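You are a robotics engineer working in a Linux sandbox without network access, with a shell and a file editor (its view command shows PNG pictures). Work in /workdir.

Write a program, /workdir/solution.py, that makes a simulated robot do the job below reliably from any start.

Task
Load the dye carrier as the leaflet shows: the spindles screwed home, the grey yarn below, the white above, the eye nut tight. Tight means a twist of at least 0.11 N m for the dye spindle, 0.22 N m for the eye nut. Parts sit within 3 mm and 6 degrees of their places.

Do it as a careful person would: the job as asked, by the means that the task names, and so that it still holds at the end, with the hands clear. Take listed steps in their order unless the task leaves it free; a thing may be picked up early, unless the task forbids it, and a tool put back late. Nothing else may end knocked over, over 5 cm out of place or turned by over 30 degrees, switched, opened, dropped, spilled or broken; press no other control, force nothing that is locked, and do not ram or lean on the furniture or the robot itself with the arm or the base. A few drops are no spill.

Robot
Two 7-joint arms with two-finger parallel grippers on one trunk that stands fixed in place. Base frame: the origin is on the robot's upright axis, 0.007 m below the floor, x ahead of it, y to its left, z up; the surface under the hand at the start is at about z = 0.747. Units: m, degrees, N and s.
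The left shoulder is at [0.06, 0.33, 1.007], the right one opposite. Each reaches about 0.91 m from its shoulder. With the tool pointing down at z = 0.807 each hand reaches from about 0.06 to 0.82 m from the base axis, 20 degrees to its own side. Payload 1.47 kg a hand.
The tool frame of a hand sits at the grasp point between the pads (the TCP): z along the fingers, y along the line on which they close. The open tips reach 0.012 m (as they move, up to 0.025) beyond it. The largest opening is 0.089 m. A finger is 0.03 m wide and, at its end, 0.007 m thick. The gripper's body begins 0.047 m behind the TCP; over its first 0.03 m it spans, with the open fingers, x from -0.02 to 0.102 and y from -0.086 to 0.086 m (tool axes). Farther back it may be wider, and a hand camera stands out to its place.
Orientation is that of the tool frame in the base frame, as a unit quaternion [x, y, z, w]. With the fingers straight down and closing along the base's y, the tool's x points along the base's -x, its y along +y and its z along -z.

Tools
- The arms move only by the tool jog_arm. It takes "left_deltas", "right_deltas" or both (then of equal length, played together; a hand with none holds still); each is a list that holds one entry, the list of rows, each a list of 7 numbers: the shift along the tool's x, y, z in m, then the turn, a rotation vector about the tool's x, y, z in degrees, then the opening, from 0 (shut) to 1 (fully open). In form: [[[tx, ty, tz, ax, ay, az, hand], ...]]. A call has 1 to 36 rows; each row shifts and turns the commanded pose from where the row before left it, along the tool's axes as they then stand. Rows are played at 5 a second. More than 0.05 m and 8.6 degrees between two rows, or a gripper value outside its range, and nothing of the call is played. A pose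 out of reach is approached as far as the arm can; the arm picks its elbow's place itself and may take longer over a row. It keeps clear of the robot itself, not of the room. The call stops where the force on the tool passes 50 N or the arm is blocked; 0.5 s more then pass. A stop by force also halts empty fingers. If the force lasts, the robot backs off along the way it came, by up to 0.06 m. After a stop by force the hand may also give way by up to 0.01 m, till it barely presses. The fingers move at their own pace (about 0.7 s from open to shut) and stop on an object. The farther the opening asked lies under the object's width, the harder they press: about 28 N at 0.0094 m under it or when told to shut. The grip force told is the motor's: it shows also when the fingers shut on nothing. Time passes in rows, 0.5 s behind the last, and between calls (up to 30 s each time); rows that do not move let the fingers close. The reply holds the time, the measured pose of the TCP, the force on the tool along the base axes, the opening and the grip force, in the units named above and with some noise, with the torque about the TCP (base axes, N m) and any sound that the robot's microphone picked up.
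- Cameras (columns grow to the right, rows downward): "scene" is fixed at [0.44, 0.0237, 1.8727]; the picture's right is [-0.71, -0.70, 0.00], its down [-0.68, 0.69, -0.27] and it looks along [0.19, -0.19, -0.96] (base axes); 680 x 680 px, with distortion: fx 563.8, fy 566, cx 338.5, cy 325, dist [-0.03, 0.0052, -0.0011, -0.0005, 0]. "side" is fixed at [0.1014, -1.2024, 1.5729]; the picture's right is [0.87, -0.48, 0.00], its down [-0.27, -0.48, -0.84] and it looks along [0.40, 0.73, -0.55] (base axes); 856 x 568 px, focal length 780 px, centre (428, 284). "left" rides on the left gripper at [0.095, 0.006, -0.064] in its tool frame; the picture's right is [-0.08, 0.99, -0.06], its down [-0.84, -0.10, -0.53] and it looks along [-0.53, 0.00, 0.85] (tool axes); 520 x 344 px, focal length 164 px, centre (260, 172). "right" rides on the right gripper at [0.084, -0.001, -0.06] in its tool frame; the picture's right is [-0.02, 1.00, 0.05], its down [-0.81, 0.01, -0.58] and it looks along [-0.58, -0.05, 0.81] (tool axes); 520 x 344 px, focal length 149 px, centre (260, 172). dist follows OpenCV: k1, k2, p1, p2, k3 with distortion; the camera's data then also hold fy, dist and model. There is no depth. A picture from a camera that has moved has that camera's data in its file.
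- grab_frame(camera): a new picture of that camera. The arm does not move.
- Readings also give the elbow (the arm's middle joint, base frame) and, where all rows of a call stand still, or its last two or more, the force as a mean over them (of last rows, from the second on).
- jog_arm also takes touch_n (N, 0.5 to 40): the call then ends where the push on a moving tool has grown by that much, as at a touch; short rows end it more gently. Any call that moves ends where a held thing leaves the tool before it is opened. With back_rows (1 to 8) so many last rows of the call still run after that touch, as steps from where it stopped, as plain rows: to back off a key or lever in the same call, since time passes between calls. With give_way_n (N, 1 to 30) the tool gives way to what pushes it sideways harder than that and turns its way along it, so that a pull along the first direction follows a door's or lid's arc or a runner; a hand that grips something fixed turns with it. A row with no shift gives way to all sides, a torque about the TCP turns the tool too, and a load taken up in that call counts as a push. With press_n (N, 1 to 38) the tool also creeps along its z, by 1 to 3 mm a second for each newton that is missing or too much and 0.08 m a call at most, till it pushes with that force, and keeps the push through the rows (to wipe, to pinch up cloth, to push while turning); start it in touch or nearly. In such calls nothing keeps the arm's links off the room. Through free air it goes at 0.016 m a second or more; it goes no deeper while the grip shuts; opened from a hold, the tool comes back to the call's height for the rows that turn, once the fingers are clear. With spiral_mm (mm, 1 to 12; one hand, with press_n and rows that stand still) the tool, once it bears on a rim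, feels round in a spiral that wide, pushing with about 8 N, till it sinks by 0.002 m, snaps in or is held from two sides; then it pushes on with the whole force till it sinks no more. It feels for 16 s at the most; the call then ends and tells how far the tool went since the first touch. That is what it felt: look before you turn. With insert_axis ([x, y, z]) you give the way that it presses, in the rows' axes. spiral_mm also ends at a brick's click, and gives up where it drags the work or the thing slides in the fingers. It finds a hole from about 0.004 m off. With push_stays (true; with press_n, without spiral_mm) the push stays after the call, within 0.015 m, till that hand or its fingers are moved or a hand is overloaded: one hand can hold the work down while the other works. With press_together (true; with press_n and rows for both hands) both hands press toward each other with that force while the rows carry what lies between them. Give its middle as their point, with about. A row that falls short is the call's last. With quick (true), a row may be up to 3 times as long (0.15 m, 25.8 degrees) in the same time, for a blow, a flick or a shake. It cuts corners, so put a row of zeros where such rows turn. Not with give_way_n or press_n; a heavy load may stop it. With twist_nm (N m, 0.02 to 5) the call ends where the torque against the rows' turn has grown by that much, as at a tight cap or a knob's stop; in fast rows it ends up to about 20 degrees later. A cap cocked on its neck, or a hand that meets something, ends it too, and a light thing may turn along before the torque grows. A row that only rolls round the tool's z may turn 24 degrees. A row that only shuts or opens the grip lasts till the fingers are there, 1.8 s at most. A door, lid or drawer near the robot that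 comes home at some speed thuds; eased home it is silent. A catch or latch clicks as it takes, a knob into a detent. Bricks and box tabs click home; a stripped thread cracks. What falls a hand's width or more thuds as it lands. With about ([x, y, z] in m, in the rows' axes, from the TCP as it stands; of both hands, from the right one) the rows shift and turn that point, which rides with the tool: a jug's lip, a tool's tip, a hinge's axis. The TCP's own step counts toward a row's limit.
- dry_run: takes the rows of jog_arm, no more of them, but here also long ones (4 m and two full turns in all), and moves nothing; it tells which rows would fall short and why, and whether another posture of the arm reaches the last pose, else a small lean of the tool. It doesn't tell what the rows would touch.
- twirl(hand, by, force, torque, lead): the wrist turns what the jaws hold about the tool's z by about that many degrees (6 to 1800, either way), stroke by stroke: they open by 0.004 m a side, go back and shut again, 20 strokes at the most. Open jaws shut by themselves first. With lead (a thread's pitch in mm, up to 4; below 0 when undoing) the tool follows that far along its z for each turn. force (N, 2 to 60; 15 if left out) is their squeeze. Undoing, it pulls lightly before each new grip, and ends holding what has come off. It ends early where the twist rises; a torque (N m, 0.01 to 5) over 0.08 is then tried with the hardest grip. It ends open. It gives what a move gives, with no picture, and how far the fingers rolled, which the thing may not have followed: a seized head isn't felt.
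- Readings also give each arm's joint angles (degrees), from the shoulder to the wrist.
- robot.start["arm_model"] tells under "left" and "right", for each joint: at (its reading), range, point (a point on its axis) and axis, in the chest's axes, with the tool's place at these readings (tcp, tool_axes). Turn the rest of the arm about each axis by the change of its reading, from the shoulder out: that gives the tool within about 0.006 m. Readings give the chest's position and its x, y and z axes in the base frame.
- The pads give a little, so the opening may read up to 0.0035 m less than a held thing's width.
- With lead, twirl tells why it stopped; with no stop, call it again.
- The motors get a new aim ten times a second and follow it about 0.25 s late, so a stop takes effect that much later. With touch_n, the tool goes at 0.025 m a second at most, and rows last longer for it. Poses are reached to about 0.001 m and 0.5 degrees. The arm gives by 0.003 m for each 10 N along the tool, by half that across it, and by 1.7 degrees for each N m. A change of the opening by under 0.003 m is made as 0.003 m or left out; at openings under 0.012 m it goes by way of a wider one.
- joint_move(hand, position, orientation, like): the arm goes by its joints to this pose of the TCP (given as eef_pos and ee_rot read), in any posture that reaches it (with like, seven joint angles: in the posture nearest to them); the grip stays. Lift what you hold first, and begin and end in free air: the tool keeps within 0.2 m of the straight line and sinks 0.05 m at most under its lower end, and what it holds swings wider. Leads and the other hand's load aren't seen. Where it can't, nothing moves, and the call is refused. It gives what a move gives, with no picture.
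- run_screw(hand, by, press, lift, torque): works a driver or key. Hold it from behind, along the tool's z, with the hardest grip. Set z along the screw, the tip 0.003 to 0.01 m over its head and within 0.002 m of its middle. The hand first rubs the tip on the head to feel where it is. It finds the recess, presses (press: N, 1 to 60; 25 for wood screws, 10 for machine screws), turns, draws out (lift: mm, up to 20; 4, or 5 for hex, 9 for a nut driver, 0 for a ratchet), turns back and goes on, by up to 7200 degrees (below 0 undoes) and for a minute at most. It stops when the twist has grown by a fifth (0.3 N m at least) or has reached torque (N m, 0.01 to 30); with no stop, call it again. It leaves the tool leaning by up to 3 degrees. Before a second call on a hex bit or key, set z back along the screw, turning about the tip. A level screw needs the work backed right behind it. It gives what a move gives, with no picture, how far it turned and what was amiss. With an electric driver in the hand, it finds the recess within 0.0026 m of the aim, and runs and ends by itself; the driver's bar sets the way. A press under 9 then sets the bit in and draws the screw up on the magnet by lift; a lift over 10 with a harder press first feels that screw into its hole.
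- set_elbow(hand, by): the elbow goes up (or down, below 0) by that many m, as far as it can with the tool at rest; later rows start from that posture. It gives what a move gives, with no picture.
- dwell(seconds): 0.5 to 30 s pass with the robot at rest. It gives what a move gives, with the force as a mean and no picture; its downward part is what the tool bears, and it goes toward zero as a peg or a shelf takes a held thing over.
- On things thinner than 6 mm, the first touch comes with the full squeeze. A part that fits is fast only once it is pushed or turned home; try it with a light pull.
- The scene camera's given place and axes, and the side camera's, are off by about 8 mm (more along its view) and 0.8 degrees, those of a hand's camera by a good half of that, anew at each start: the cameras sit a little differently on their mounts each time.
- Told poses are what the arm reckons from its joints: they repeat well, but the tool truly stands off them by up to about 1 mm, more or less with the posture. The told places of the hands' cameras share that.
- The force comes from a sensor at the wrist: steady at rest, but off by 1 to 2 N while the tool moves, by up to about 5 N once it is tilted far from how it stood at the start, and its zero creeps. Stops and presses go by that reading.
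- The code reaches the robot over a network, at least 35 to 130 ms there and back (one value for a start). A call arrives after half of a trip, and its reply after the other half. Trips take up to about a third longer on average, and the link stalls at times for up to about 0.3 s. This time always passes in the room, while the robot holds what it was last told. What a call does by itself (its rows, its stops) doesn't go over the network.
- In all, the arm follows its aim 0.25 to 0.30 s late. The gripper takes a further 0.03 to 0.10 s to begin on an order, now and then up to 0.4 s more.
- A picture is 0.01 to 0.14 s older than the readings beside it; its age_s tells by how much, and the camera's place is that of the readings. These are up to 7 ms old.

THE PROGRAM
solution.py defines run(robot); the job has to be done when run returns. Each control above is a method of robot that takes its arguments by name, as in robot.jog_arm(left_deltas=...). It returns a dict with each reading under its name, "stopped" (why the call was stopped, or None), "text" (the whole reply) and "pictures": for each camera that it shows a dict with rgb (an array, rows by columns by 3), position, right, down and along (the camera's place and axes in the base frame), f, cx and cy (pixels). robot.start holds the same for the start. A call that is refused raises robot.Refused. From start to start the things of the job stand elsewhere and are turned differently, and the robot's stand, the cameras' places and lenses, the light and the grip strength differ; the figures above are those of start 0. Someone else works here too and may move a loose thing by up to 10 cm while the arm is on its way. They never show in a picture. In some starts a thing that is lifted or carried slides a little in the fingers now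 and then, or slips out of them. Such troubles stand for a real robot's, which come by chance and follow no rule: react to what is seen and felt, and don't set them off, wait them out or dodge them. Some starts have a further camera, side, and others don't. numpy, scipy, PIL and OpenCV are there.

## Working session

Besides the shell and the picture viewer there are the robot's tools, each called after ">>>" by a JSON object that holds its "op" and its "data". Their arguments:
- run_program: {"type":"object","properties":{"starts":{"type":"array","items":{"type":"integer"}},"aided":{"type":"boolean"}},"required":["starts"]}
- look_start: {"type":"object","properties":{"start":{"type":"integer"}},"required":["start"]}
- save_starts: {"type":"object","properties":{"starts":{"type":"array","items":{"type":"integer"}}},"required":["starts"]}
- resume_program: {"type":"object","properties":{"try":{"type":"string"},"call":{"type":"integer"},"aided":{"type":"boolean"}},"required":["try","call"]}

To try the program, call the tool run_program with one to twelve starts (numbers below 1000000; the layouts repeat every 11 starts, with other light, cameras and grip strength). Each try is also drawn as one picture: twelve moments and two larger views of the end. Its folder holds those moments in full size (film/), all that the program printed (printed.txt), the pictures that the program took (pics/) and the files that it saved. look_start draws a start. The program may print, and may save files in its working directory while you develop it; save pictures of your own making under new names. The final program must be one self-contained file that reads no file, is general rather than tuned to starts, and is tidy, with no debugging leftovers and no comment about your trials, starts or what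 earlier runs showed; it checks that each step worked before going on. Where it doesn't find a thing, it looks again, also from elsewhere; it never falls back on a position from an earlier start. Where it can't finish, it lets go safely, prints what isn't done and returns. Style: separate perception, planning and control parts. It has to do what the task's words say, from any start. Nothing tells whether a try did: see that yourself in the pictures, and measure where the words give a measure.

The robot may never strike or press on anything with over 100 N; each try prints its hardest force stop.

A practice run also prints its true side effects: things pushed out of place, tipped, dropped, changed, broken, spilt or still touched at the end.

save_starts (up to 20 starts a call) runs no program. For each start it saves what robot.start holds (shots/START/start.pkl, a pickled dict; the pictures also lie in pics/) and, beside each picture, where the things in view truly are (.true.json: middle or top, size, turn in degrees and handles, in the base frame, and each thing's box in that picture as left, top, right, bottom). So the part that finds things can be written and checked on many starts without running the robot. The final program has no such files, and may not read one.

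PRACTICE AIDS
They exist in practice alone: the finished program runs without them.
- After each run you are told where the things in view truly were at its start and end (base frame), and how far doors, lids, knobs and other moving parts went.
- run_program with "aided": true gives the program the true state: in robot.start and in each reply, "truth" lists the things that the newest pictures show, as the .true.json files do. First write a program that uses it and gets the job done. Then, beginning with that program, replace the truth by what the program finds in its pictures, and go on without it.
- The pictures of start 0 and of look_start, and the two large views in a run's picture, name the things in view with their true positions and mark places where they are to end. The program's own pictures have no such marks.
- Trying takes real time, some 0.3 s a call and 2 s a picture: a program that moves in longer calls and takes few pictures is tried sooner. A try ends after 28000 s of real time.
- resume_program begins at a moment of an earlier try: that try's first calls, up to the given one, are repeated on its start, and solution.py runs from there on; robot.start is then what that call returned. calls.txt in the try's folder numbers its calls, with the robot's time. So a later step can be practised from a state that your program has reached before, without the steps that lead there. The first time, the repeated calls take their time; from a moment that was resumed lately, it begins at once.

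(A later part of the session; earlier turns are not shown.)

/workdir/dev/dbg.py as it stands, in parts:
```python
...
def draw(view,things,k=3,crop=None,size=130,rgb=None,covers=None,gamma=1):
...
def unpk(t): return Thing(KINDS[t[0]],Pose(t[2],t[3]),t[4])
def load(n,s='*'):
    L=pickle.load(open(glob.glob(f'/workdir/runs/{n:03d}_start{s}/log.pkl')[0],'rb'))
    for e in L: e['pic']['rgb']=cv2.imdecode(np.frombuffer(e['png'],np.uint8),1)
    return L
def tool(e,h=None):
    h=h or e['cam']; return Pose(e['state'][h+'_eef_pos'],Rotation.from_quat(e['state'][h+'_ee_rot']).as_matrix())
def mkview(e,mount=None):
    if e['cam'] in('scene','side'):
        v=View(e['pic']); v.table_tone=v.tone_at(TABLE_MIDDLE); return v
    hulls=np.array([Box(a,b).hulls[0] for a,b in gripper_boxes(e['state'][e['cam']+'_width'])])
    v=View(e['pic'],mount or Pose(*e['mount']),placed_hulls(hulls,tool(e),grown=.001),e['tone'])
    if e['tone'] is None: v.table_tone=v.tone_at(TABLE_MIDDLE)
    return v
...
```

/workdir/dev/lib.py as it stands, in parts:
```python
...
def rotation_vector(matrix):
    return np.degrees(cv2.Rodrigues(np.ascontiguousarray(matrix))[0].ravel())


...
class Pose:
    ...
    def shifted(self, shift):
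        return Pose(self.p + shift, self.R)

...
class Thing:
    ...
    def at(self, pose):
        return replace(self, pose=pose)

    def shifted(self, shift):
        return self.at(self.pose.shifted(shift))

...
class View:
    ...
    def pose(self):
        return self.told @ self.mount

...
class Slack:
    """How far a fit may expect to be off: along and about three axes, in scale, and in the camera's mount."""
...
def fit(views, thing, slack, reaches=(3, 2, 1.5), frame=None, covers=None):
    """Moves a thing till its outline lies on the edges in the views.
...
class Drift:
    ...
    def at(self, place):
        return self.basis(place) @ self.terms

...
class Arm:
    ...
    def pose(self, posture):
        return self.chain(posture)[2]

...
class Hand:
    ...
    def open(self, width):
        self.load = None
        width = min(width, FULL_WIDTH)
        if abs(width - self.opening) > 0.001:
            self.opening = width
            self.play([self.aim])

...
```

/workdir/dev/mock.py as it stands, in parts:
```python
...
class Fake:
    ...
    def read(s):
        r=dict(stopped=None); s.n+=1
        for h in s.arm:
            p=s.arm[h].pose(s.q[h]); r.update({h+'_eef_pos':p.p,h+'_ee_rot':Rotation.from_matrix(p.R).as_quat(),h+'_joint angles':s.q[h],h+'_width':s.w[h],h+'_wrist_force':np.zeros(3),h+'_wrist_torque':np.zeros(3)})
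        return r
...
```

View /workdir/v/a.png

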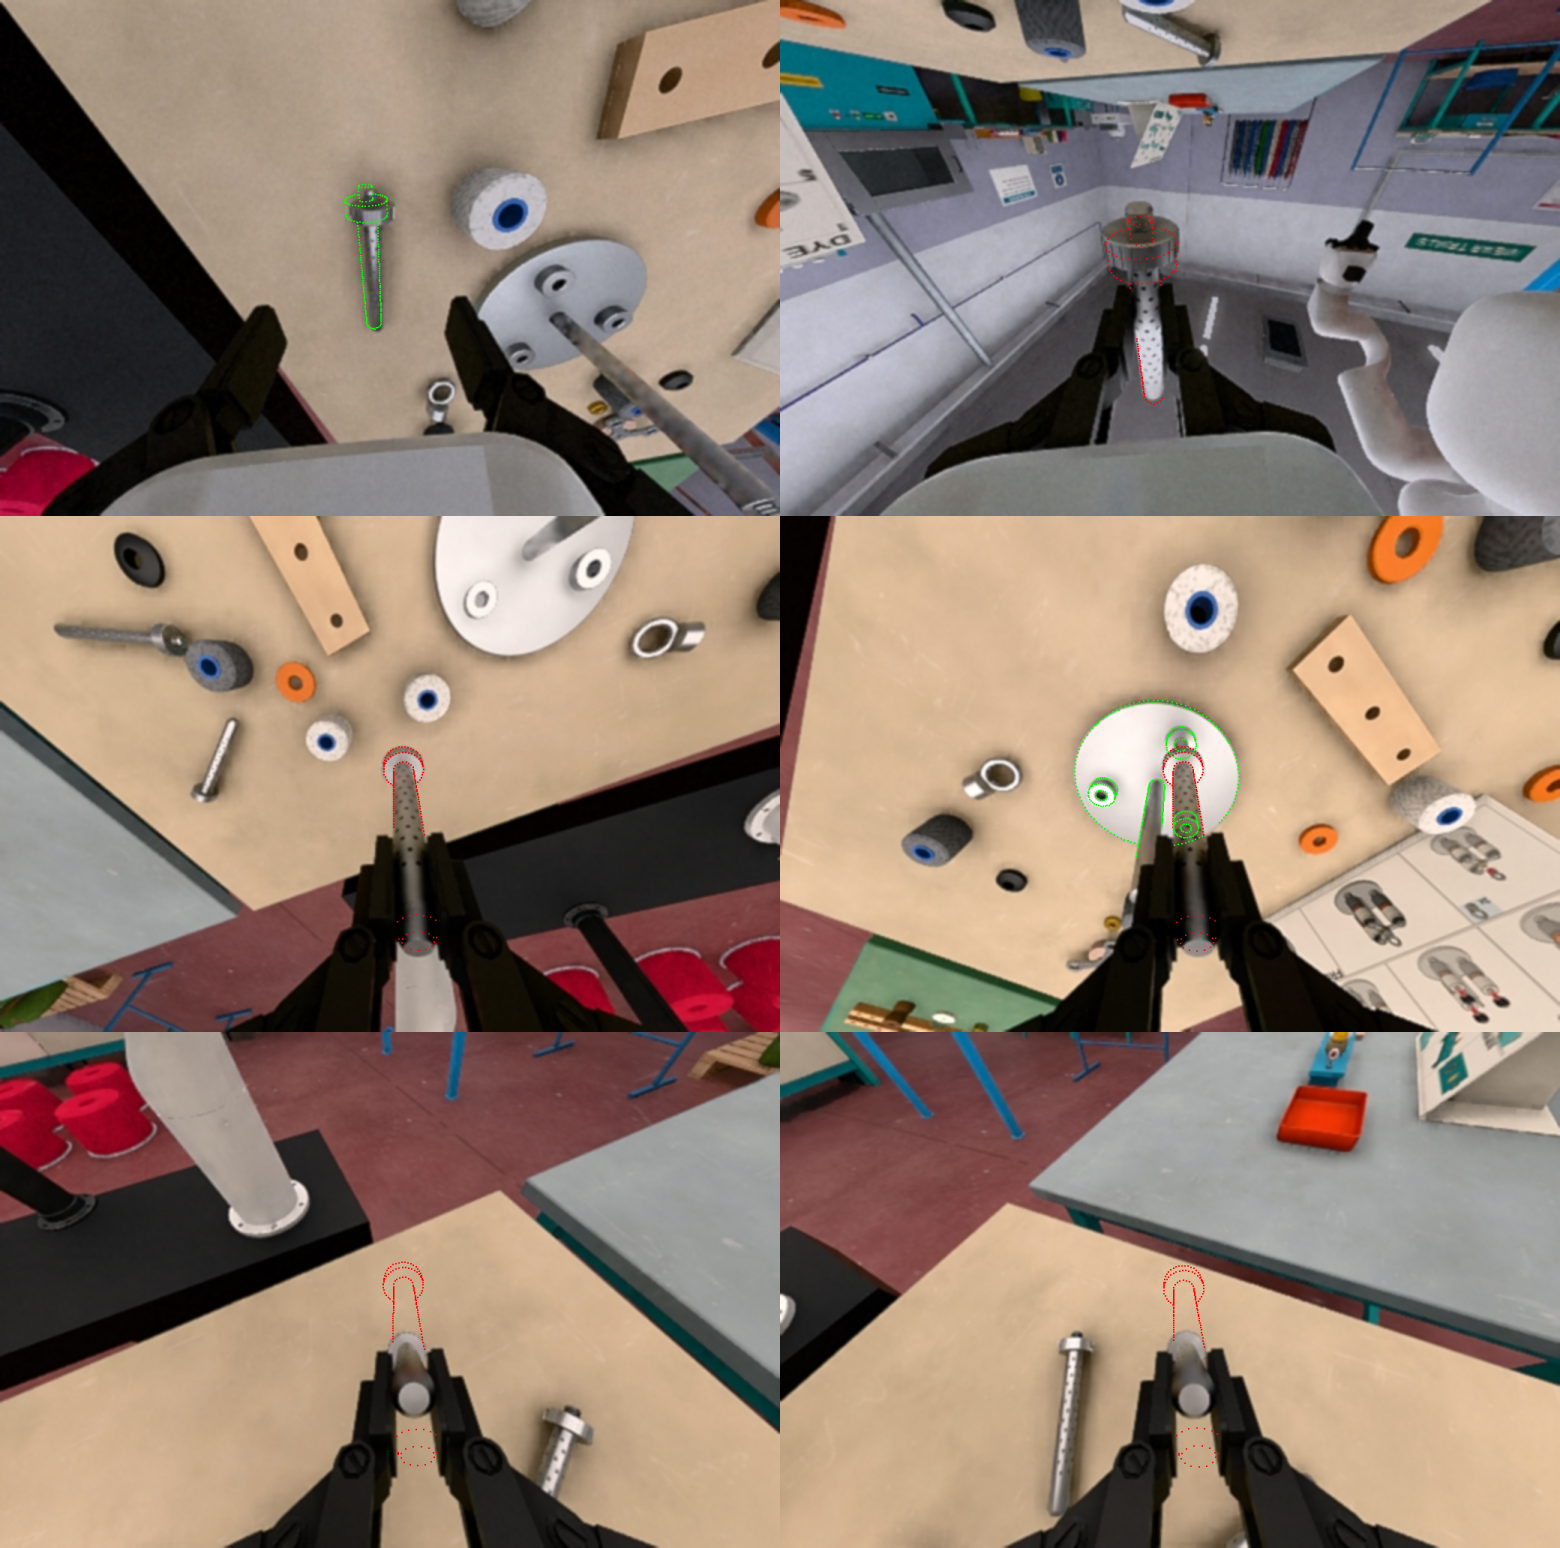

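```bash
cd /workdir && cat src/60_plan.py
```

```text
# ======================================================================================================================
# Planning: grasps, places and ways
# ======================================================================================================================

HOVER = 0.075
FLOOR_GAP = 0.0007
PITCHES = (0, 10, -10, 20, -20, 30, -30, 38, -38, 46, -46, 54, -54)
ROLLS = (0, 12, -12, 22, -22, 30, -30, 36, -36)
WORK_REACH = 0.6
LEAST_ELBOW = 28
CARRYING_HEIGHT = 0.09
PARKED = np.array([-85.0, -20, 0, 122, 0, 78, 0])


@dataclass
class Grasp:
    """A pose of the tool, the width of what it takes there, and the opening with which it comes."""
    pose: Pose
    width: float
    opening: float
    cost: float

    @property
    def hover(self):
        return self.pose.shifted(HOVER * unit(Z - 2 * self.pose.z))

    def likeness(self, other):
        """From 0 to 1, how nearly the fingers come down in the same places in two grasps."""
        return ramp(norm(self.pose.p - other.pose.p), 0.04, 0.005) * ramp(abs(self.pose.y @ other.pose.y), 0.6, 1)


@dataclass
class Plan:
    """An option that was chosen, the arm for it, and the posture in which that arm begins."""
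    option: object
    arm: Arm
    posture: np.ndarray
    cost: float


def cheapest(options, assess, patience=np.inf):
    """The cheapest plan, or the cheapest of the first so many that are found.

    Options are (cost, option); assess(option) gives its plans, with what they cost on top.
    """
    best = None
    for cost, option in sorted(options, key=lambda entry: entry[0]):
        if best is not None and (cost >= best.cost or patience <= 0):
            break
        for plan in assess(option):
            plan.cost += cost
            patience -= 1
            if best is None or plan.cost < best.cost:
                best = plan
    return best


def pinch(low, depth, closing, down, pitch):
    """The tool's pose when its pads reach down to `low` and bear on the `depth` above it.

    The tool leans from `down` by `pitch` about the line of closing; then it is a corner of the pads that is lowest.
    """
    z = rotation(pitch * closing) @ down
    x, angle = np.cross(closing, z), np.radians(abs(pitch))
    if pitch == 0:
        return Pose(low, axes(z, x))
    aside = min((PAD_HALF - depth / 2 * np.sin(angle)) / np.cos(angle), 0.35 * depth * (1 / np.tan(angle) - 1))
    return Pose(low + np.sign(pitch) * (PAD_HALF * x - aside * np.cross(closing, down)), axes(z, x))


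def grasps_at(tips, width, cost):
    """Grasps with the middle of the finger tips at this pose: with room to spare, and a narrow one."""
    pose = tips.shifted(-finger_tip(width) * tips.z)
    return [Grasp(pose, width, width + 0.018, cost), Grasp(pose, width, width + 0.008, cost + 0.8)]


def ring_grasps(thing, pitches):
    foot = thing.middle - thing.height / 2 * Z
    for yaw, pitch in product(range(0, 360, 10), pitches):
        depth = min(thing.height - FLOOR_GAP, 0.018 + abs(pitch) * 0.0003)
        bearing_depth = depth / 3 if thing.kind is CONE else depth
        tips = pinch(foot + (thing.height - depth) * Z, bearing_depth, heading(yaw), -Z, pitch)
        yield from grasps_at(tips, 2 * thing.radius, abs(pitch) / 10)


def lying_grasps(thing, station, radius, depth, square, cost=0.0):
    """Grasps across a round thing that lies on its side, at a station along its axis.

    The square one has the camera toward the thing's foot, which leaves its top free for the other hand.
    """
    axis, centre = thing.pose.z, thing.point(station * Z)
    for roll, pitch, side in [(0, 0, 1)] if square else product(ROLLS, PITCHES, (1, -1)):
        down = rotation(roll * axis) @ axes(axis, -Z)[:, 0]
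        reach = depth + abs(pitch) * 0.0001 - abs(roll) * 0.0001
        tips = pinch(centre + reach * down, reach, side * np.cross(axis, down), down, pitch)
        yield from grasps_at(tips, 2 * radius * thing.scale, cost + abs(pitch) / 8 + abs(roll) / 12 + 0.3 * (side < 0))


def star_grasps(thing, pitches):
    for yaw, side, pitch in product(SEAT_BEARINGS, (1, -1), pitches):
        arm = thing.pose.R @ heading(yaw)
        foot = thing.middle + 0.032 * thing.scale * arm - thing.height / 2 * Z
        for under in (-FLOOR_GAP, 0.01) if pitch else (-FLOOR_GAP,):
            tips = pinch(foot - under * Z, thing.height + under, side * np.cross(Z, arm), -Z, pitch)
            cost = abs(pitch) / (10 if under > 0 else 4) + 2 * (side < 0)
            for grasp in grasps_at(tips, 2 * STAR_ARM * thing.scale, cost):
                yield replace(grasp, opening=grasp.opening + 0.008)


def top_grip(thing):
    """How far above a standing thing's foot the finger tips take it, and its width there."""
    if thing.kind is SPINDLE:
        return thing.height - 0.04, 2 * ROD_RADIUS * thing.scale
    if thing.kind is NUT:
        return NUT_BODY * thing.scale + 0.005, 2 * EYE_WIRE * thing.scale
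    return max(thing.height - 0.018, 0), 2 * thing.radius


def top_grasps(thing, yaws):
    """Grasps along a thing's axis, with the camera toward these bearings of the thing."""
    tips, width = top_grip(thing)
    return [Grasp(thing.pose @ Pose((tips + finger_tip(width)) * Z, axes(-Z, heading(yaw))), width, width + 0.02, 0)
            for yaw in yaws]


def grasps(thing, square):
    """The ways to take a thing.  Only `square` ones hold it so that it can be mounted, or passed on upright."""
    pitches = (0,) if square else PITCHES
    if thing.kind is SPINDLE:
        return [grasp for station in spaced(0.045, 0.085 if square else 0.125, 0.01)
                for grasp in lying_grasps(thing, station, ROD_RADIUS, 0.007, square, 60 * abs(station - 0.055))]
    if thing.kind is STAR:
        return star_grasps(thing, pitches) if thing.propping < 3 or not square else []
    if thing.kind is NUT:
        return top_grasps(thing, (0, 180)) if thing.stands else lying_grasps(thing, 0.002, NUT_RADIUS, 0.008, square)
    if thing.stands:
        return ring_grasps(thing, pitches)
    if thing.kind is CONE:
        return ring_grasps(thing, (46, 54) if square else PITCHES)
    return lying_grasps(thing, PACKAGE.height / 2, PACKAGE.radius, 0.01, square)


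def resting_axis(thing, leaning):
    """The direction of a thing's z in its nearest way of lying.  If it has no lean, it tips toward `leaning`."""
    z = thing.pose.z
    tilt = np.radians(min([tilt for tilt, _ in thing.kind.rests], key=lambda tilt: abs(tilt - angle_between(z, Z))))
    return np.cos(tilt) * Z + np.sin(tilt) * unit(level(leaning if abs(z[2]) > 0.97 else z))


def crowding(clearance):
    """The cost of coming this close to something."""
    return 2.5 * ramp(clearance, 0.009, 0.001)


@dataclass
class Planner:
    """Chooses grasps, places and ways through the scene as it is known, but for the things that it is `ignoring`.

    It shuns grasps like those that have `failed`.
    """
    scene: Scene
    arms: list
    failed: list
    ignoring: tuple = ()

    @cached_property
    def stand(self):
        """Points on the arms' columns and on the pole between them."""
        pole = np.mean([arm.shoulder for arm in self.arms], axis=0)
        columns = [tube(arm.shoulder - 0.27 * Z, arm.shoulder, 0.07) for arm in self.arms]
        return np.vstack([tube(pole - 0.27 * Z, pole + 0.6 * Z, 0.025), *columns])

    def cloud(self, *but):
        return np.vstack([self.stand] + [thing.skin for thing in self.scene.things([*but, *self.ignoring])])

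    @property
    def workers(self):
        """The arms that reach all of the base."""
        return [arm for arm in self.arms if norm(level(self.scene.base.pose.p - arm.shoulder)) < WORK_REACH + 0.02]

    def takers(self, thing):
        """The arms that may fetch a part: a worker if it stands, else the one that can pass it on to a worker."""
        workers = self.workers or self.arms
        return workers if thing.stands else [self.arms[1 - self.arms.index(arm)] for arm in workers]

    def blockers(self, planning, point, staying):
        """As few loose parts near a point as have to go for planning(planner) to give a plan."""
        near = [thing for thing in self.scene.loose if thing not in staying and norm(thing.middle - point) < 0.3]
        near.sort(key=lambda thing: -norm(thing.middle - point))
        if not near or planning(replace(self, ignoring=near)) is None:
            return []
        for thing in list(near):
            fewer = [other for other in near if other is not thing]
            if fewer and planning(replace(self, ignoring=fewer)) is not None:
                near = fewer
        return near

    def reach(self, arm, poses, cloud):
        """The postures in which an arm passes through these poses with its limbs clear, or None."""
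        posture = arm.posture(poses[0]) if all(map(arm.may_reach, poses)) else None
        postures = None if posture is None else arm.follow(posture, poses)
        if postures is None or min(posture[3] for posture in postures) < LEAST_ELBOW:
            return None
        clear = min(arm.limb_clearance(posture, cloud, self.scene.table) for posture in postures[::-3])
        return postures if clear > 0.01 else None

    def is_covered(self, thing):
        """Whether another loose part lies over a thing."""
        over = [other.skin for other in self.scene.loose if other not in self.ignoring
                and other.is_near(thing) and other.middle[2] > thing.middle[2] + 0.004]
        return any(hidden(skin, thing.middle - 10 * Z, thing.hulls(-0.001)).any() for skin in over)

    def grasp(self, thing, arms, square, near=None):
        """The best way for one of the arms to take a thing; if the arm is `near` it in a posture, one from there."""
        if self.is_covered(thing):
            return None
        cloud, own, table = self.cloud(thing), thing.skin, self.scene.table
        cloud = cloud[norm(cloud - thing.middle) < 0.45]
        here = None if near is None else arms[0].pose(near)

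        def assess(grasp):
            way = [grasp.hover, grasp.pose, grasp.pose.shifted(0.015 * Z)]
            able = [arm for arm in arms
                    if arm.may_reach(grasp.pose) and lowest(arm.camera_boxes, grasp.pose) > table + 0.008]
            if not able or min(lowest(gripper_boxes(gap), grasp.pose) for gap in (grasp.width, grasp.opening)) < table:
                return
            if box_distances(gripper_boxes(grasp.width), grasp.pose.local(own)).min() < -0.0015:
                return
            for arm in able:
                clear = min(arm.hand_clearance(grasp.pose, grasp.width, cloud),
                            *(arm.hand_clearance(grasp.pose.toward(grasp.hover, share), grasp.opening, cloud)
                              for share in (0, 0.2, 0.5, 1)))
                postures = self.reach(arm, way, cloud) if clear > 0.001 else None
                if postures is not None:
                    strain = abs(postures[0][6]) / 400 + norm(level(grasp.pose.p - arm.shoulder)) / 2
                    yield Plan(grasp, arm, postures[0], crowding(clear) + strain * (near is None))

        def cost(grasp):
            turn = here.gap(grasp.pose)[1] / 60 if here else 0
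            return grasp.cost + turn + 3 * sum(grasp.likeness(other) for other in self.failed)

        return cheapest([(cost(grasp), grasp) for grasp in grasps(thing, square)], assess)

    def placing(self, arm, load, width, targets, lift, near, cloud, suits=lambda target: True):
        """The best of the target poses (cost, pose) for a held thing, to be reached from `lift` above."""
        def assess(target):
            pose = target @ load.pose.inverse()
            above = pose.shifted(lift * Z)
            if not arm.may_reach(above) or lowest(arm.boxes(width + 0.006), pose) < self.scene.table - 0.002:
                return
            clear = min(arm.hand_clearance(pose.toward(above, share), width + 0.012, cloud) for share in (0, 0.5, 1))
            postures = self.reach(arm, [above, pose], cloud) if clear > 0.002 else None
            if postures is not None and suits(target):
                strain = np.abs(postures[0] - near).max() / 300 + ramp(abs(postures[0][6]), 130, 170)
                yield Plan(target, arm, postures[0], crowding(clear / 2) + strain)

        return cheapest(targets, assess, patience=len(targets) if len(targets) < 50 else 6)

    def wound_back(self, arm, load, targets):
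        """The targets, at a cost that is the lower the more room the wrist has to turn a thread in from there."""
        postures = [(arm.posture(target @ load.pose.inverse()), target) for _, target in targets]
        return [(-arm.roll_room(posture)[1] / 15, target) for posture, target in postures if posture is not None]

    def free_places(self, radius, arms, keep_clear=()):
        """Places (cost, point) on the table with room for a thing of this radius, which all these arms reach well.

        `keep_clear` lists strips that have to stay free, each by its two ends and half its width.
        """
        scene, base = self.scene, self.scene.base
        places = np.array(list(product(spaced(0.3, 0.7, 0.02), spaced(-0.56, 0.56, 0.02), [scene.table])))
        room = cKDTree(self.cloud()[:, :2]).query(places[:, :2])[0]
        for a, b, half_width in [(base.pose.p, base.pose.p, base.radius + 0.02), *keep_clear]:
            room = np.minimum(room, segment_distances(level(places), level(a), level(b)) - half_width)
        inside = np.array([scene.edge_distance(place) for place in places])
        reach = np.array([norm(level(places - arm.shoulder)) for arm in arms])
        good = (room > radius + 0.012) & (inside > radius + 0.05) & (reach.max(0) < 0.64) & (reach.min(0) > 0.33)
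        cost = 3 * ramp(room - radius, 0.06, 0.012) + ramp(inside - radius, 0.15, 0.05)
        cost += ramp(norm(places - base.pose.p), 0.3, 0.15)
        return list(zip(cost[good], places[good]))

    def setting_down(self, arm, posture, load, width, keep_clear, share):
        """Where to lay a held thing so that it can be fetched, tipped by this share of the way to how it would lie."""
        tool, table = arm.pose(posture), self.scene.table
        tool = tool.turned(swing(tool.z, -Z))
        held = load.at(tool @ load.pose)
        tip = rotation_vector(swing(held.pose.z, resting_axis(held, -tool.x)))
        takers = self.takers(held.turned(rotation(tip)))
        held = held.turned(rotation(share * tip)).resting_on(table)
        radius = norm(level(held.skin - held.middle)).max()
        places = self.free_places(radius, [arm] if arm in takers else [arm, *takers], keep_clear)
        places = sorted(((cost + 2 * norm(level(place - held.middle)), place) for cost, place in places),
                        key=lambda entry: entry[0])
        targets = []
        for (cost, place), turn in product(places[:120], (0, 25, -25, 50, -50, 90, -90, 135, -135, 180)):
            follow = bearing(place - arm.shoulder) - bearing(held.middle - arm.shoulder)
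            laid = held.turned(rotation((follow + turn) * Z)).shifted(level(place - held.middle))
            targets.append((cost + abs(turn) / 100, laid.pose))

        def suits(target):
            return share < 1 or self.grasp(load.at(target), takers, True) is not None

        return self.placing(arm, load, width, targets, HOVER, posture, self.cloud(), suits)

    def base_way(self):
        """The corners of a way on which to slide the base to where the arms can work on it, and the parts on it."""
        scene, start = self.scene, self.scene.base.pose.p
        others = [*scene.loose, *scene.fixtures.values()]
        feet = [cv2.convexHull(thing.skin[:, :2].astype(np.float32))[:, 0] @ np.eye(2, 3) for thing in others]
        feet = [np.vstack([segment(a, b)[0][::3] for a, b in zip(foot, np.roll(foot, 1, 0))]) for foot in feet]
        owner, points = np.repeat(np.arange(len(feet)), list(map(len, feet))), np.vstack(feet) + scene.table * Z
        allowed = np.minimum(scene.base.radius + 0.012, norm(points - start) - 0.001)
        fixed = points[owner >= len(scene.loose)]

        def way_cost(way):
            met = np.any([segment_distances(points, a, b) < allowed for a, b in zip(way, way[1:])], axis=0)
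            blockers = [others[k] for k in np.unique(owner[met])]
            idle = sum(norm(level(way[-1] - arm.shoulder)) > WORK_REACH for arm in self.arms)
            legs = norm(np.diff(way, axis=0))
            cost = (0, 4, 100)[idle] + 4 * legs.sum() + 0.5 * np.count_nonzero(legs)
            cost += ramp(norm(fixed - way[-1]).min(initial=1), 0.2, 0.11) + 0.4 * ramp(way[-1][0], 0.5, 0.44)
            return cost + sum(1 if thing in scene.loose else 50 for thing in blockers), way, blockers

        goals = [np.array([x, y, scene.table]) for x, y in product(spaced(0.44, 0.62, 0.02), spaced(-0.2, 0.2, 0.02))]
        goals = [goal for goal in goals if scene.edge_distance(goal) > scene.base.radius + 0.04]
        corners = [start + 0.09 * heading(yaw) for yaw in range(120, 241, 30)]
        ways = [[start, goal] for goal in [start, *goals]] + [[start, *rest] for rest in product(corners, goals)]
        return min(map(way_cost, ways), key=lambda entry: entry[0])[1:]

    def sliding(self, goal):
        """A low grip on the post with which an arm can slide the base to the goal, pushing with a pad's face."""
        base, width = self.scene.base, 2 * POST_RADIUS * self.scene.scale
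        shift, cloud, own = level(goal - base.pose.p), self.cloud(base), base.skin
        options = []
        for height, lean, askew in product((0.07, 0.09, 0.11), (50, 62), (0, 20, -20, 40, -40)):
            for side, camera in product((90, -90), (1, -1)):
                z = np.sin(np.radians(lean)) * heading(bearing(shift) + side + askew) - np.cos(np.radians(lean)) * Z
                pose = Pose(base.pose.p + height * Z - 0.004 * z, axes(z, camera * Z))
                options.append((20 * height + abs(askew) / 30, Grasp(pose, width, width + 0.035, 0)))

        def assess(grasp):
            for arm in self.arms:
                clear = min(arm.hand_clearance(grasp.pose, grasp.opening, own),
                            arm.hand_clearance(grasp.hover, grasp.opening, np.vstack([own, cloud])),
                            *(arm.hand_clearance(grasp.pose.shifted(share * shift), grasp.opening, cloud)
                              for share in spaced(0, 1, 0.2)))
                way = [grasp.hover, grasp.pose, grasp.pose.shifted(shift), grasp.hover.shifted(shift)]
                postures = self.reach(arm, way, cloud) if clear > 0.008 else None
                if postures is not None:
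                    yield Plan(grasp, arm, postures[0], crowding(clear / 2) + np.ptp(postures, axis=0).max() / 100)

        return cheapest(options, assess)

    def passing(self, giver, posture, load, width, taker):
        """Where one arm can hold its load upright, low over the table and off the base, for the other to take it.

        The plan's option is the giver's posture and the taker's grasp in the thing's frame.
        """
        scene, cloud, grip, options = self.scene, self.cloud(), load.pose.inverse(), []
        across = 0 if load.kind is NUT else bearing(grip.y)
        holds = top_grasps(load.at(Pose()), (across, across + 180))
        for x, y, height in product((0.4, 0.46, 0.52), (-0.16, 0.04, 0.12, 0.2), (0.2, 0.26, 0.34)):
            place = np.array([x, y * taker.outward, scene.table + height])
            cost = 5 * height + 2 * ramp(norm(level(place - scene.base.middle)), 0.2, 0.1)
            cost += 2 * ramp(scene.edge_distance(place), 0.2, 0.1)
            for aside, hold in product((90, 70, 50), holds):
                R = rotation((-giver.outward * aside - bearing(grip.z)) * Z)
                options.append((cost + (90 - aside) / 100, (Pose(place - grip.p[2] * Z, R), hold)))
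        skin = giver.skin(min(width + 0.012, FULL_WIDTH))
        skin = skin[norm(skin) > 0.04]

        def assess(option):
            thing, hold = option
            give, take = thing @ grip, thing @ hold.pose
            back = give.shifted(-0.06 * give.z)
            clear = min(*(giver.hand_clearance(pose, width, cloud) for pose in (give, back)),
                        taker.hand_clearance(take, hold.opening, cloud), norm(cloud - thing.p).min(),
                        lowest(giver.boxes(width), back) - scene.table)
            if clear < 0.035 or taker.hand_clearance(take, hold.opening, give.apply(skin)) < 0.004:
                return
            giving = self.reach(giver, [give, back], cloud)
            if giving is None or giving[0][3] > 150 or giver.limb_clearance(giving[-1], cloud, scene.table) < 0.03:
                return
            taking = self.reach(taker, [take.shifted(0.05 * Z), take], np.vstack([cloud, giver.limbs(giving[0])]))
            if taking is not None:
                strain = np.abs(giving[0] - posture).max() / 400 + ramp(taking[0][3], 70, 30)
                yield Plan((giving[0], hold), taker, taking[0], strain + 2 * max(take.x @ give.z, 0))

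        return cheapest(options, assess)

    def tightening(self, spindle, arc):
        """A slanting grip on a standing spindle's collar, from which an arm can turn it clockwise through this arc."""
        collar, width = spindle.point((STUD_LENGTH + COLLAR_TOP) / 2 * Z), 2 * COLLAR_RADIUS * spindle.scale
        cloud = self.cloud()
        cloud = cloud[(norm(cloud - collar) > 0.03) & (norm(cloud - collar) < 0.55)]
        options = [(cost, grasps_at(pinch(collar - 0.004 * Z, 0.01, heading(yaw), -Z, pitch), width, 0)[0])
                   for yaw in range(0, 360, 6) for pitch, cost in ((-46, 0), (-54, 0.2), (70, 0.6))]

        def assess(grasp):
            sweep = [grasp.pose.turned(rotation(-angle * Z), collar) for angle in spaced(0, arc, 10)]
            way = [grasp.hover, *sweep]
            for arm in self.workers:
                if not arm.may_reach(grasp.hover) or lowest(arm.boxes(width), grasp.pose) < self.scene.table + 0.004:
                    continue
                clear = min(arm.hand_clearance(pose, grasp.opening, cloud)
                            for pose in [grasp.pose.toward(grasp.hover, 0.5), *way])
                postures = self.reach(arm, way, cloud) if clear > 0.002 else None
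                if postures is not None:
                    strain = ramp(postures[0][3], 125, 160) + 2 * ramp(abs(postures[0][2]), 20, 60)
                    yield Plan(grasp, arm, postures[0], crowding(clear) + strain + np.ptp(postures, axis=0).max() / 60)

        return cheapest(options, assess)

    def viewing(self, arm, point, lean, yaw, distance):
        """A posture in which the open hand points at a point from this far, its camera toward the bearing `yaw`."""
        cloud = self.cloud()
        R = rotation(lean * np.cross(unit(level(point - arm.shoulder)), Z)) @ axes(-Z, heading(yaw))
        pose = Pose(point - R @ (0.03, 0, distance), R)
        postures = self.reach(arm, [pose], cloud) if arm.hand_clearance(pose, FULL_WIDTH, cloud) > 0.025 else None
        return None if postures is None else postures[0]

    def lookouts(self, near):
        """Arms and postures whose cameras see all of the table between them, those `near` a point first."""
        base = self.scene.base
        points = [base.pose.p + 0.1 * heading(bearing(base.pose.x) + yaw + 60) for yaw in SEAT_BEARINGS]
        points += [np.array([x, y, self.scene.table]) for x, y in product((0.45, 0.75), (-0.5, -0.2, 0.2, 0.5))]
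        for point in sorted(points, key=lambda point: norm(level(point - near))):
            arm = min(self.arms, key=lambda arm: norm(point - arm.shoulder))
            yaws = bearing(point - base.pose.p), bearing(point - arm.shoulder)
            postures = (self.viewing(arm, point, lean, yaw, 0.23) for yaw, lean in product(yaws, (0, 25)))
            posture = next((posture for posture in postures if posture is not None), None)
            if posture is not None:
                yield arm, posture


class Router:
    """Finds the postures through which an arm can swing, clear of everything, with its hand as it is."""

    def __init__(self, arm, width, load, cloud, table):
        self.arm, self.width, self.load, self.cloud, self.table = arm, width, load, cloud, table
        self.tree = cKDTree(cloud)

    def clearance(self, posture):
        arm, pose = self.arm, self.arm.pose(posture)
        clear = min(arm.hand_clearance(pose, self.width, self.cloud), lowest(arm.boxes(self.width), pose) - self.table,
                    arm.limb_clearance(posture, self.cloud, self.table))
        if self.load is None:
            return clear
        skin = pose.apply(self.load.skin[::5])
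        return min(clear, self.tree.query(skin, distance_upper_bound=FAR)[0].min(), skin[:, 2].min() - self.table)

    def is_clear(self, a, b, margin):
        """Whether a leg keeps the margin, but for its ends, which may lie closer to things."""
        first, last, span = self.clearance(a), self.clearance(b), max(np.abs(b - a).max(), 1)
        return all(self.clearance(a + (b - a) * done / span)
                   >= min(margin, 0.7 * first + 0.001 * done, 0.7 * last + 0.001 * (span - done))
                   for done in spaced(0, span, 3)[1:-1])

    def lowered(self, posture):
        tool = self.arm.pose(posture)
        foot = min(self.load.at(tool @ self.load.pose).foot, lowest(self.arm.boxes(self.width), tool))
        return self.arm.at_height(posture, tool.p[2] - foot + self.table + CARRYING_HEIGHT)

    def low_way(self, start, goal, margin):
        """A way on which the load stays low for as long as it can, so that it won't fall far; or None."""
        end = self.arm.pose(goal).p
        span = norm(level(end - self.arm.pose(start).p))
        for rest in np.arange(0.08, min(span - 0.06, 0.3), 0.06):
            low = self.lowered(goal + (start - goal) * rest / span)
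            up = self.arm.at_height(low, max(end[2], self.arm.pose(low).p[2]))
            for stops in ([low], [low, up], [self.lowered(start), low, up]):
                if min(map(self.clearance, stops)) > margin and \
                        all(self.is_clear(a, b, margin) for a, b in zip([start, *stops], [*stops, goal])):
                    return [*stops, goal]
        return None

    def exits(self, posture):
        """Postures with the tool drawn back from this one, or raised."""
        tool = self.arm.pose(posture)
        back = (self.arm.follow(posture, [tool.shifted(-0.04 * tool.z)]) or [posture])[-1]
        heights = [height for height in self.table + np.array([0.18, 0.28, 0.4]) if height > tool.p[2]]
        return [back] + [self.arm.at_height(under, height) for under, height in product((posture, back), heights)]

    def shortest(self, start, goal, stops, margin):
        """The shortest clear way by any of these stops, or None.  A leg is tested when it comes into question."""
        stops = np.array([start, goal, *(stop for stop in stops if self.clearance(stop) > margin)])
        lengths, tested = norm(stops[:, None] - stops) + 30, set()
        while True:
            onward, legs, at = dijkstra(lengths, indices=1, return_predecessors=True)[1], [], 0
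            if onward[0] < 0:
                return None
            while at != 1:
                legs.append((at, onward[at]))
                at = onward[at]
            for a, b in legs:
                if (a, b) not in tested and not self.is_clear(stops[a], stops[b], margin):
                    lengths[a, b] = lengths[b, a] = np.inf
                    break
                tested.add((a, b))
            else:
                return [stops[b] for _, b in legs]

    def route(self, start, goal):
        """A way with room to spare if there is one, else a roundabout and closer one, else None."""
        way = self.load and self.low_way(start, goal, 0.03) or self.shortest(start, goal, [], 0.03)
        if way:
            return way
        stops = self.exits(start) + self.exits(goal)
        stops += [np.array([end[0], *PARKED[1:6], end[6]]) for end in (start, (start + goal) / 2, goal)]
        scattered = np.random.default_rng(0).normal(np.tile([start, goal, *stops], (3, 1)), 12)
        return (self.shortest(start, goal, stops, 0.03)
                or self.shortest(start, goal, [*stops, *np.clip(scattered, self.arm.low, self.arm.high)], 0.015))
```

```bash
cd /workdir && cat > /tmp/a.py <<'E'
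exec(open('dev/dbg.py').read())
L=load(34,49); ims=[]
for i in (15,16,17):
    e=L[i]; v=mkview(e); l=unpk(e['load']); T=tool(e); h=l.at(T@l.pose)
    for s in (-.012,-.008,-.004,0,.004,.008,.012,.016):
        f=fit([v],h.shifted(s*h.pose.z),Slack((0.004, 0, 0.004), (0, 4, 0)), (5, 3, 2, 1.5, 1.5), T.R)
        print(i,s,np.round((f.middle-h.middle)@T.R*1000,1),np.round(rotation_vector(f.pose.R@h.pose.R.T)@T.R,1),round(f.score,2))
    if i==15: ims+= [draw(v,[],k=5,crop=h.middle+.03*-h.pose.z,size=150),draw(v,[h.shifted(-.0064*h.pose.z)],k=5,crop=h.middle+.03*-h.pose.z,size=150)]
cv2.imwrite('v/a.png',np.hstack(ims)[:,:,::-1])
E
python3 /tmp/a.py; cat dev/entry.py | head -30; grep -h -A1 "pass_over/look" runs/0{28,29,34}_*/trace.txt | grep "LOAD dye" | awk '{print $5,$7,$9}' | tr -d '[],' | sort -n | awk '{printf "%s/%s/%s ",$1,$2,$3}'
```

```text
15 -0.012 [12.8 -0.  -1.9] [ 0.  -0.6 -0. ] 0.62
15 -0.008 [ 6.4 -0.   0. ] [ 0.  -0.1 -0. ] 0.84
15 -0.004 [ 7.   0.  -1.4] [0.  0.9 0. ] 0.83
15 0 [ 1.9 -0.  -0.7] [-0.   2.1  0. ] 0.66
15 0.004 [-3.3 -0.   1.5] [-0.   2.2  0. ] 0.69
15 0.008 [-9.3 -0.   0.1] [-0.  -2.4 -0. ] 0.54
15 0.012 [-14.5   0.    0.5] [ 0.  -1.9 -0. ] 0.43
15 0.016 [-13.7   0.   -1.4] [-0.   0.7 -0. ] 0.45
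16 -0.012 [ 0.  -0.  12.3] [ 0.   0.1 -0. ] 0.61
16 -0.008 [-0.8 -0.   5.2] [-0.  -2.2 -0. ] 0.81
16 -0.004 [-0.7 -0.   3. ] [-0.  -1.2  0. ] 0.83
16 0 [-2.  -0.  -0.2] [-0.   1.7 -0. ] 0.88
16 0.004 [-1.6  0.  -0.5] [0.  1.4 0. ] 0.9
16 0.008 [-1.1  0.  -5.3] [ 0.   3.1 -0. ] 0.88
16 0.012 [ -0.7   0.  -11.9] [ 0.  -0.1 -0. ] 0.68
16 0.016 [  0.5   0.  -12.9] [ 0.  -0.9 -0. ] 0.68
17 -0.012 [ 0.7 -0.  12. ] [-0.  -0.5 -0. ] 0.71
17 -0.008 [-0.1 -0.   4.8] [-0.  -2.4 -0. ] 0.8
17 -0.004 [ 0.  -0.   2.5] [-0.  -1.4 -0. ] 0.81
17 0 [-0.7 -0.  -1.1] [0.  0.9 0. ] 0.88
17 0.004 [-0.3  0.  -1.4] [ 0.   0.7 -0. ] 0.89
17 0.008 [-0.4  0.  -5.7] [-0.   2.6 -0. ] 0.85
17 0.012 [  0.7   0.  -12.7] [-0.  -0.7  0. ] 0.71
17 0.016 [  1.4   0.  -17.8] [0.  0.4 0. ] 0.62
import glob,sys,re
for d in sorted(glob.glob(f'/workdir/runs/{sys.argv[1]}_*')):
    L=[l.split() for l in open(d+'/trace.txt')]; out=[]
    for a,b in zip(L,L[1:]):
        if len(b)>6 and b[3].endswith('start_screw/feel') and 'poise' in a[3]:
            out.append(f'{(float(b[6])-float(a[6])+.009)*1000:.1f}'+('' if 'TOUCH' in ' '.join(b) else '!'))
    print(d[-2:],*out)
-4.9/-3.2/-7.5 -1.7/0.5/0.2 -0.9/-0.2/-0.9 -0.9/-0.3/0.1 -0.9/-0.5/-0.5 -0.9/-2.1/0.1 -0.9/1.1/-0.5 -0.8/-1.1/0.0 -0.8/-1.3/-0.7 -0.8/0.3/0.1 -0.8/2.7/-3.7 -0.7/-0.0/-0.5 -0.7/-0.3/-1.0 -0.7/-0.4/0.3 -0.7/-1.3/-0.3 -0.5/-0.3/-1.0 -0.5/-0.5/-0.9 -0.5/-0.9/-0.4 -0.5/0.1/-0.7 -0.4/-0.5/0.2 -0.4/-2.1/-0.6 -0.4/-2.1/0.1 -0.4/-2.7/-0.7 -0.4/0.4/-0.1 -0.4/0.4/-0.8 -0.4/0.6/1.1 -0.3/-0.3/-1.0 -0.3/-0.4/-0.1 -0.3/-0.8/-0.3 -0.3/-1.1/-0.5 -0.3/-1.2/-0.5 -0.3/-1.5/-0.7 -0.3/-2.1/-0.5 -0.2/-0.1/-0.3 -0.2/-0.3/-0.5 -0.2/-0.5/-1.0 -0.2/-1.1/-0.6 -0.2/-1.4/-0.4 -0.2/-1.4/-0.4 -0.1/-0.8/-0.6 -0.1/-0.9/-0.3 -0.1/-1.0/-0.2 -0.1/-1.0/-0.9 -0.1/-1.0/0.0 -0.0/-1.9/-0.8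 0.0/-0.5/-0.3 0.0/-0.8/-0.1 0.0/-0.8/-0.6 0.0/-1.1/-0.3 0.0/-1.4/-0.4 0.0/-1.6/-1.0 0.0/0.9/1.0 0.1/-0.1/0.6 0.1/-0.2/0.2 0.1/-0.8/-0.0 0.1/-1.0/-0.7 0.1/-1.2/-0.2 0.1/-1.3/-0.5 0.1/-1.6/-0.2 0.1/-1.7/0.5 0.1/-1.8/-0.5 0.2/-0.9/-0.3 0.2/-1.0/-0.0 0.2/-1.7/-0.5 0.2/-1.8/-0.3 0.2/-1.9/0.6 0.3/-0.8/-0.5 0.4/-0.8/-0.4 0.4/-1.0/0.7 0.4/-1.4/-0.4 0.5/-0.5/-0.7 0.5/-1.1/1.9 0.5/-1.2/-0.5 0.5/-1.5/0.3 0.5/-1.7/-0.8 0.6/-0.6/-0.3 0.6/-0.6/0.7 0.6/-1.3/-0.4 0.6/-1.9/-0.3 0.7/-0.7/0.1 0.7/-1.7/1.7 0.7/-2.2/-0.0 0.7/0.5/2.3 0.8/-1.7/-0.4 0.8/-2.1/-0.5 0.8/-2.8/-0.7 0.8/1.1/2.4 0.9/-0.5/0.6 0.9/-0.6/1.0 0.9/-1.5/-0.1 0.9/-1.8/-0.5 1.0/-1.1/0.8 1.0/-1.4/-0.0 1.0/-1.8/0.2 1.0/-2.0/0.1 1.2/-0.9/0.5 1.3/-0.7/-0.2 1.4/-3.4/2.1 1.5/-2.3/-0.3 1.5/-2.3/1.2 1.8/0.2/1.6 2.1/-2.7/0.9 2.7/-0.1/0.1 3.0/-5.5/-0.3 3.1/6.5/9.2 6.4/0.1/-0.1 11.9/-6.3/-4.9 
```

View /workdir/v/a.png

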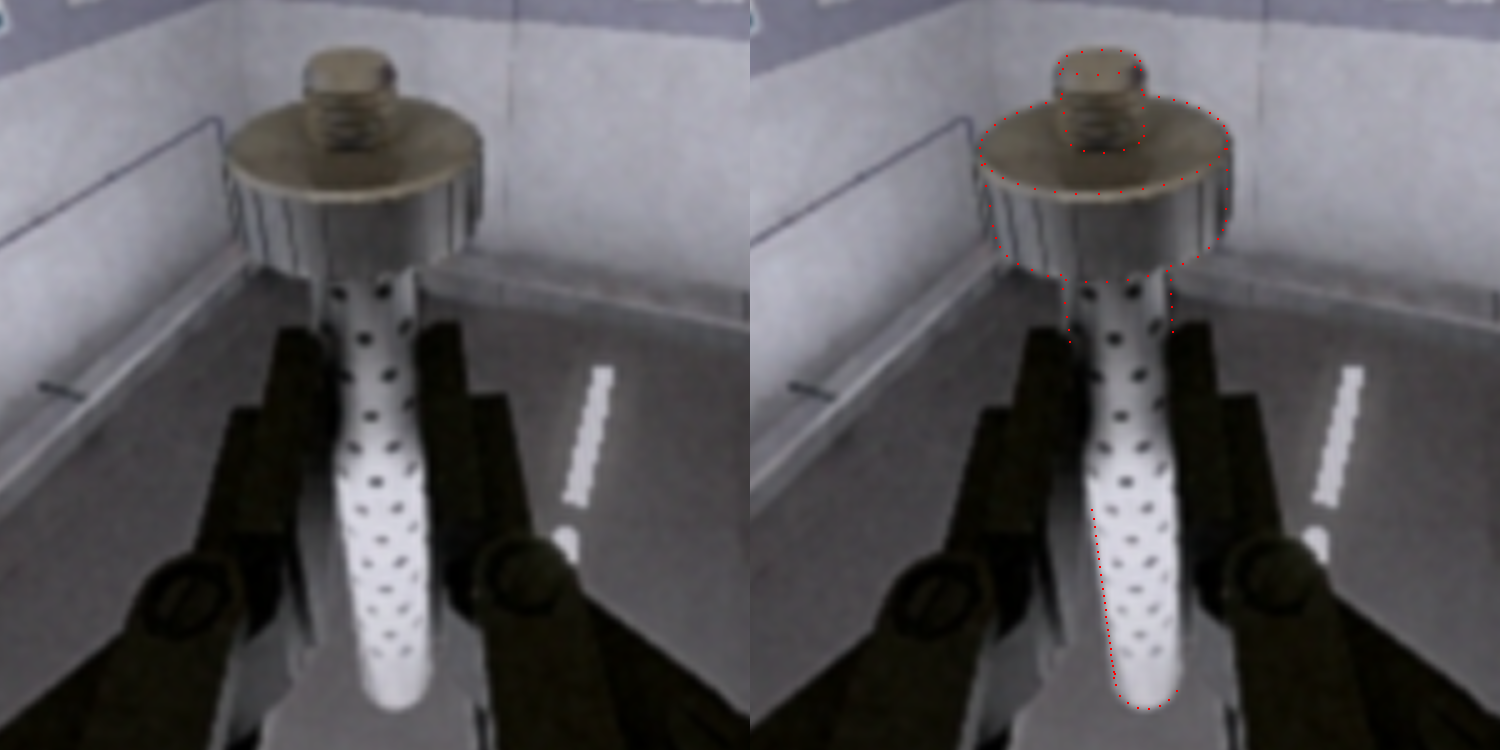

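```bash
cd /workdir && python3 dev/entry.py 034; python3 dev/entry.py 029;  python3 dev/entry.py 028; cat > /tmp/a.py <<'E'
exec(open('dev/dbg.py').read())
ims=[]
for s in (49,44,45,46,47,48,50,51):
    L=load(34,s)
    e=[e for e in L if 'start_screw/bring_over' in e['tag']][0]
    v=mkview(e); l=unpk(e['load']); T=tool(e); h=l.at(T@l.pose)
    im=draw(v,[h],k=4,crop=h.middle+.033*h.pose.z,size=170,gamma=.7); ims.append(im[:,240:-240])
cv2.imwrite('v/a.png',np.hstack(ims)[:,:,::-1])
E
python3 /tmp/a.py
```

```text
44 0.2 -0.5 2.9 2.2
45 1.6 0.2 0.7 4.3
46 1.3 2.7 0.7 1.3
47 0.7 -0.1 0.7 -4.6
48 -0.0 -1.8 2.4 1.7
49 -11.9! -12.4! -12.5! -12.8! -12.0! -11.7! -12.0! -11.9! -11.7! -11.9! -11.9! -13.6! -11.9! -11.4!
50 -0.3 -1.4 -1.0 -4.9
51 3.0 2.7 1.1 -6.6
52 -0.9 1.1 -0.6 1.3
53 -0.9 -0.2 -1.4 -5.5
54 -1.5 -0.2 -1.9 1.4
55 -0.3 -0.0 -0.1 3.4
24 1.3 3.7 2.2 -3.4 -3.5
33 -0.7 1.1 1.5 0.9
34 0.8 -2.3 0.3 -5.4
35 2.3 1.2 2.1 -6.3
36 -0.0 -0.2 0.2 -6.5
37 -2.4 -2.5 -0.8 -0.2
38 -0.8 3.1 -0.3 -6.2
39 0.2 -1.1 -0.2 -4.5
40 1.8 2.8 2.4 4.3
41 1.1 -0.5 -1.0 -3.6
42 -0.7 0.5 0.4 -5.7
43 -1.7 -1.8 -1.2 -4.8
19 -1.3 -1.5 -1.6 1.6
22 -0.3 1.3 0.1 1.7 -0.1 1.1 -0.3 0.2 -0.8 -0.9 -1.2 -4.3
23 -12.0! -0.7 -1.4 2.0 -5.1
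24 2.9 1.5
25 -1.1 -2.0 -2.4 1.0
26 -2.4 -0.8 -0.7 3.5
27 -0.9 -2.5 -0.4 2.6
28 -2.7 -1.3 -0.3 1.6
29 1.0 -0.1 0.9 1.3
30 -11.9! 0.7 0.5 -0.0 -0.4 -1.0 -2.8 -1.3 -2.8
31 -1.0 -1.1 -2.3 -4.5
32 0.5 -1.5 -2.7 2.2
```

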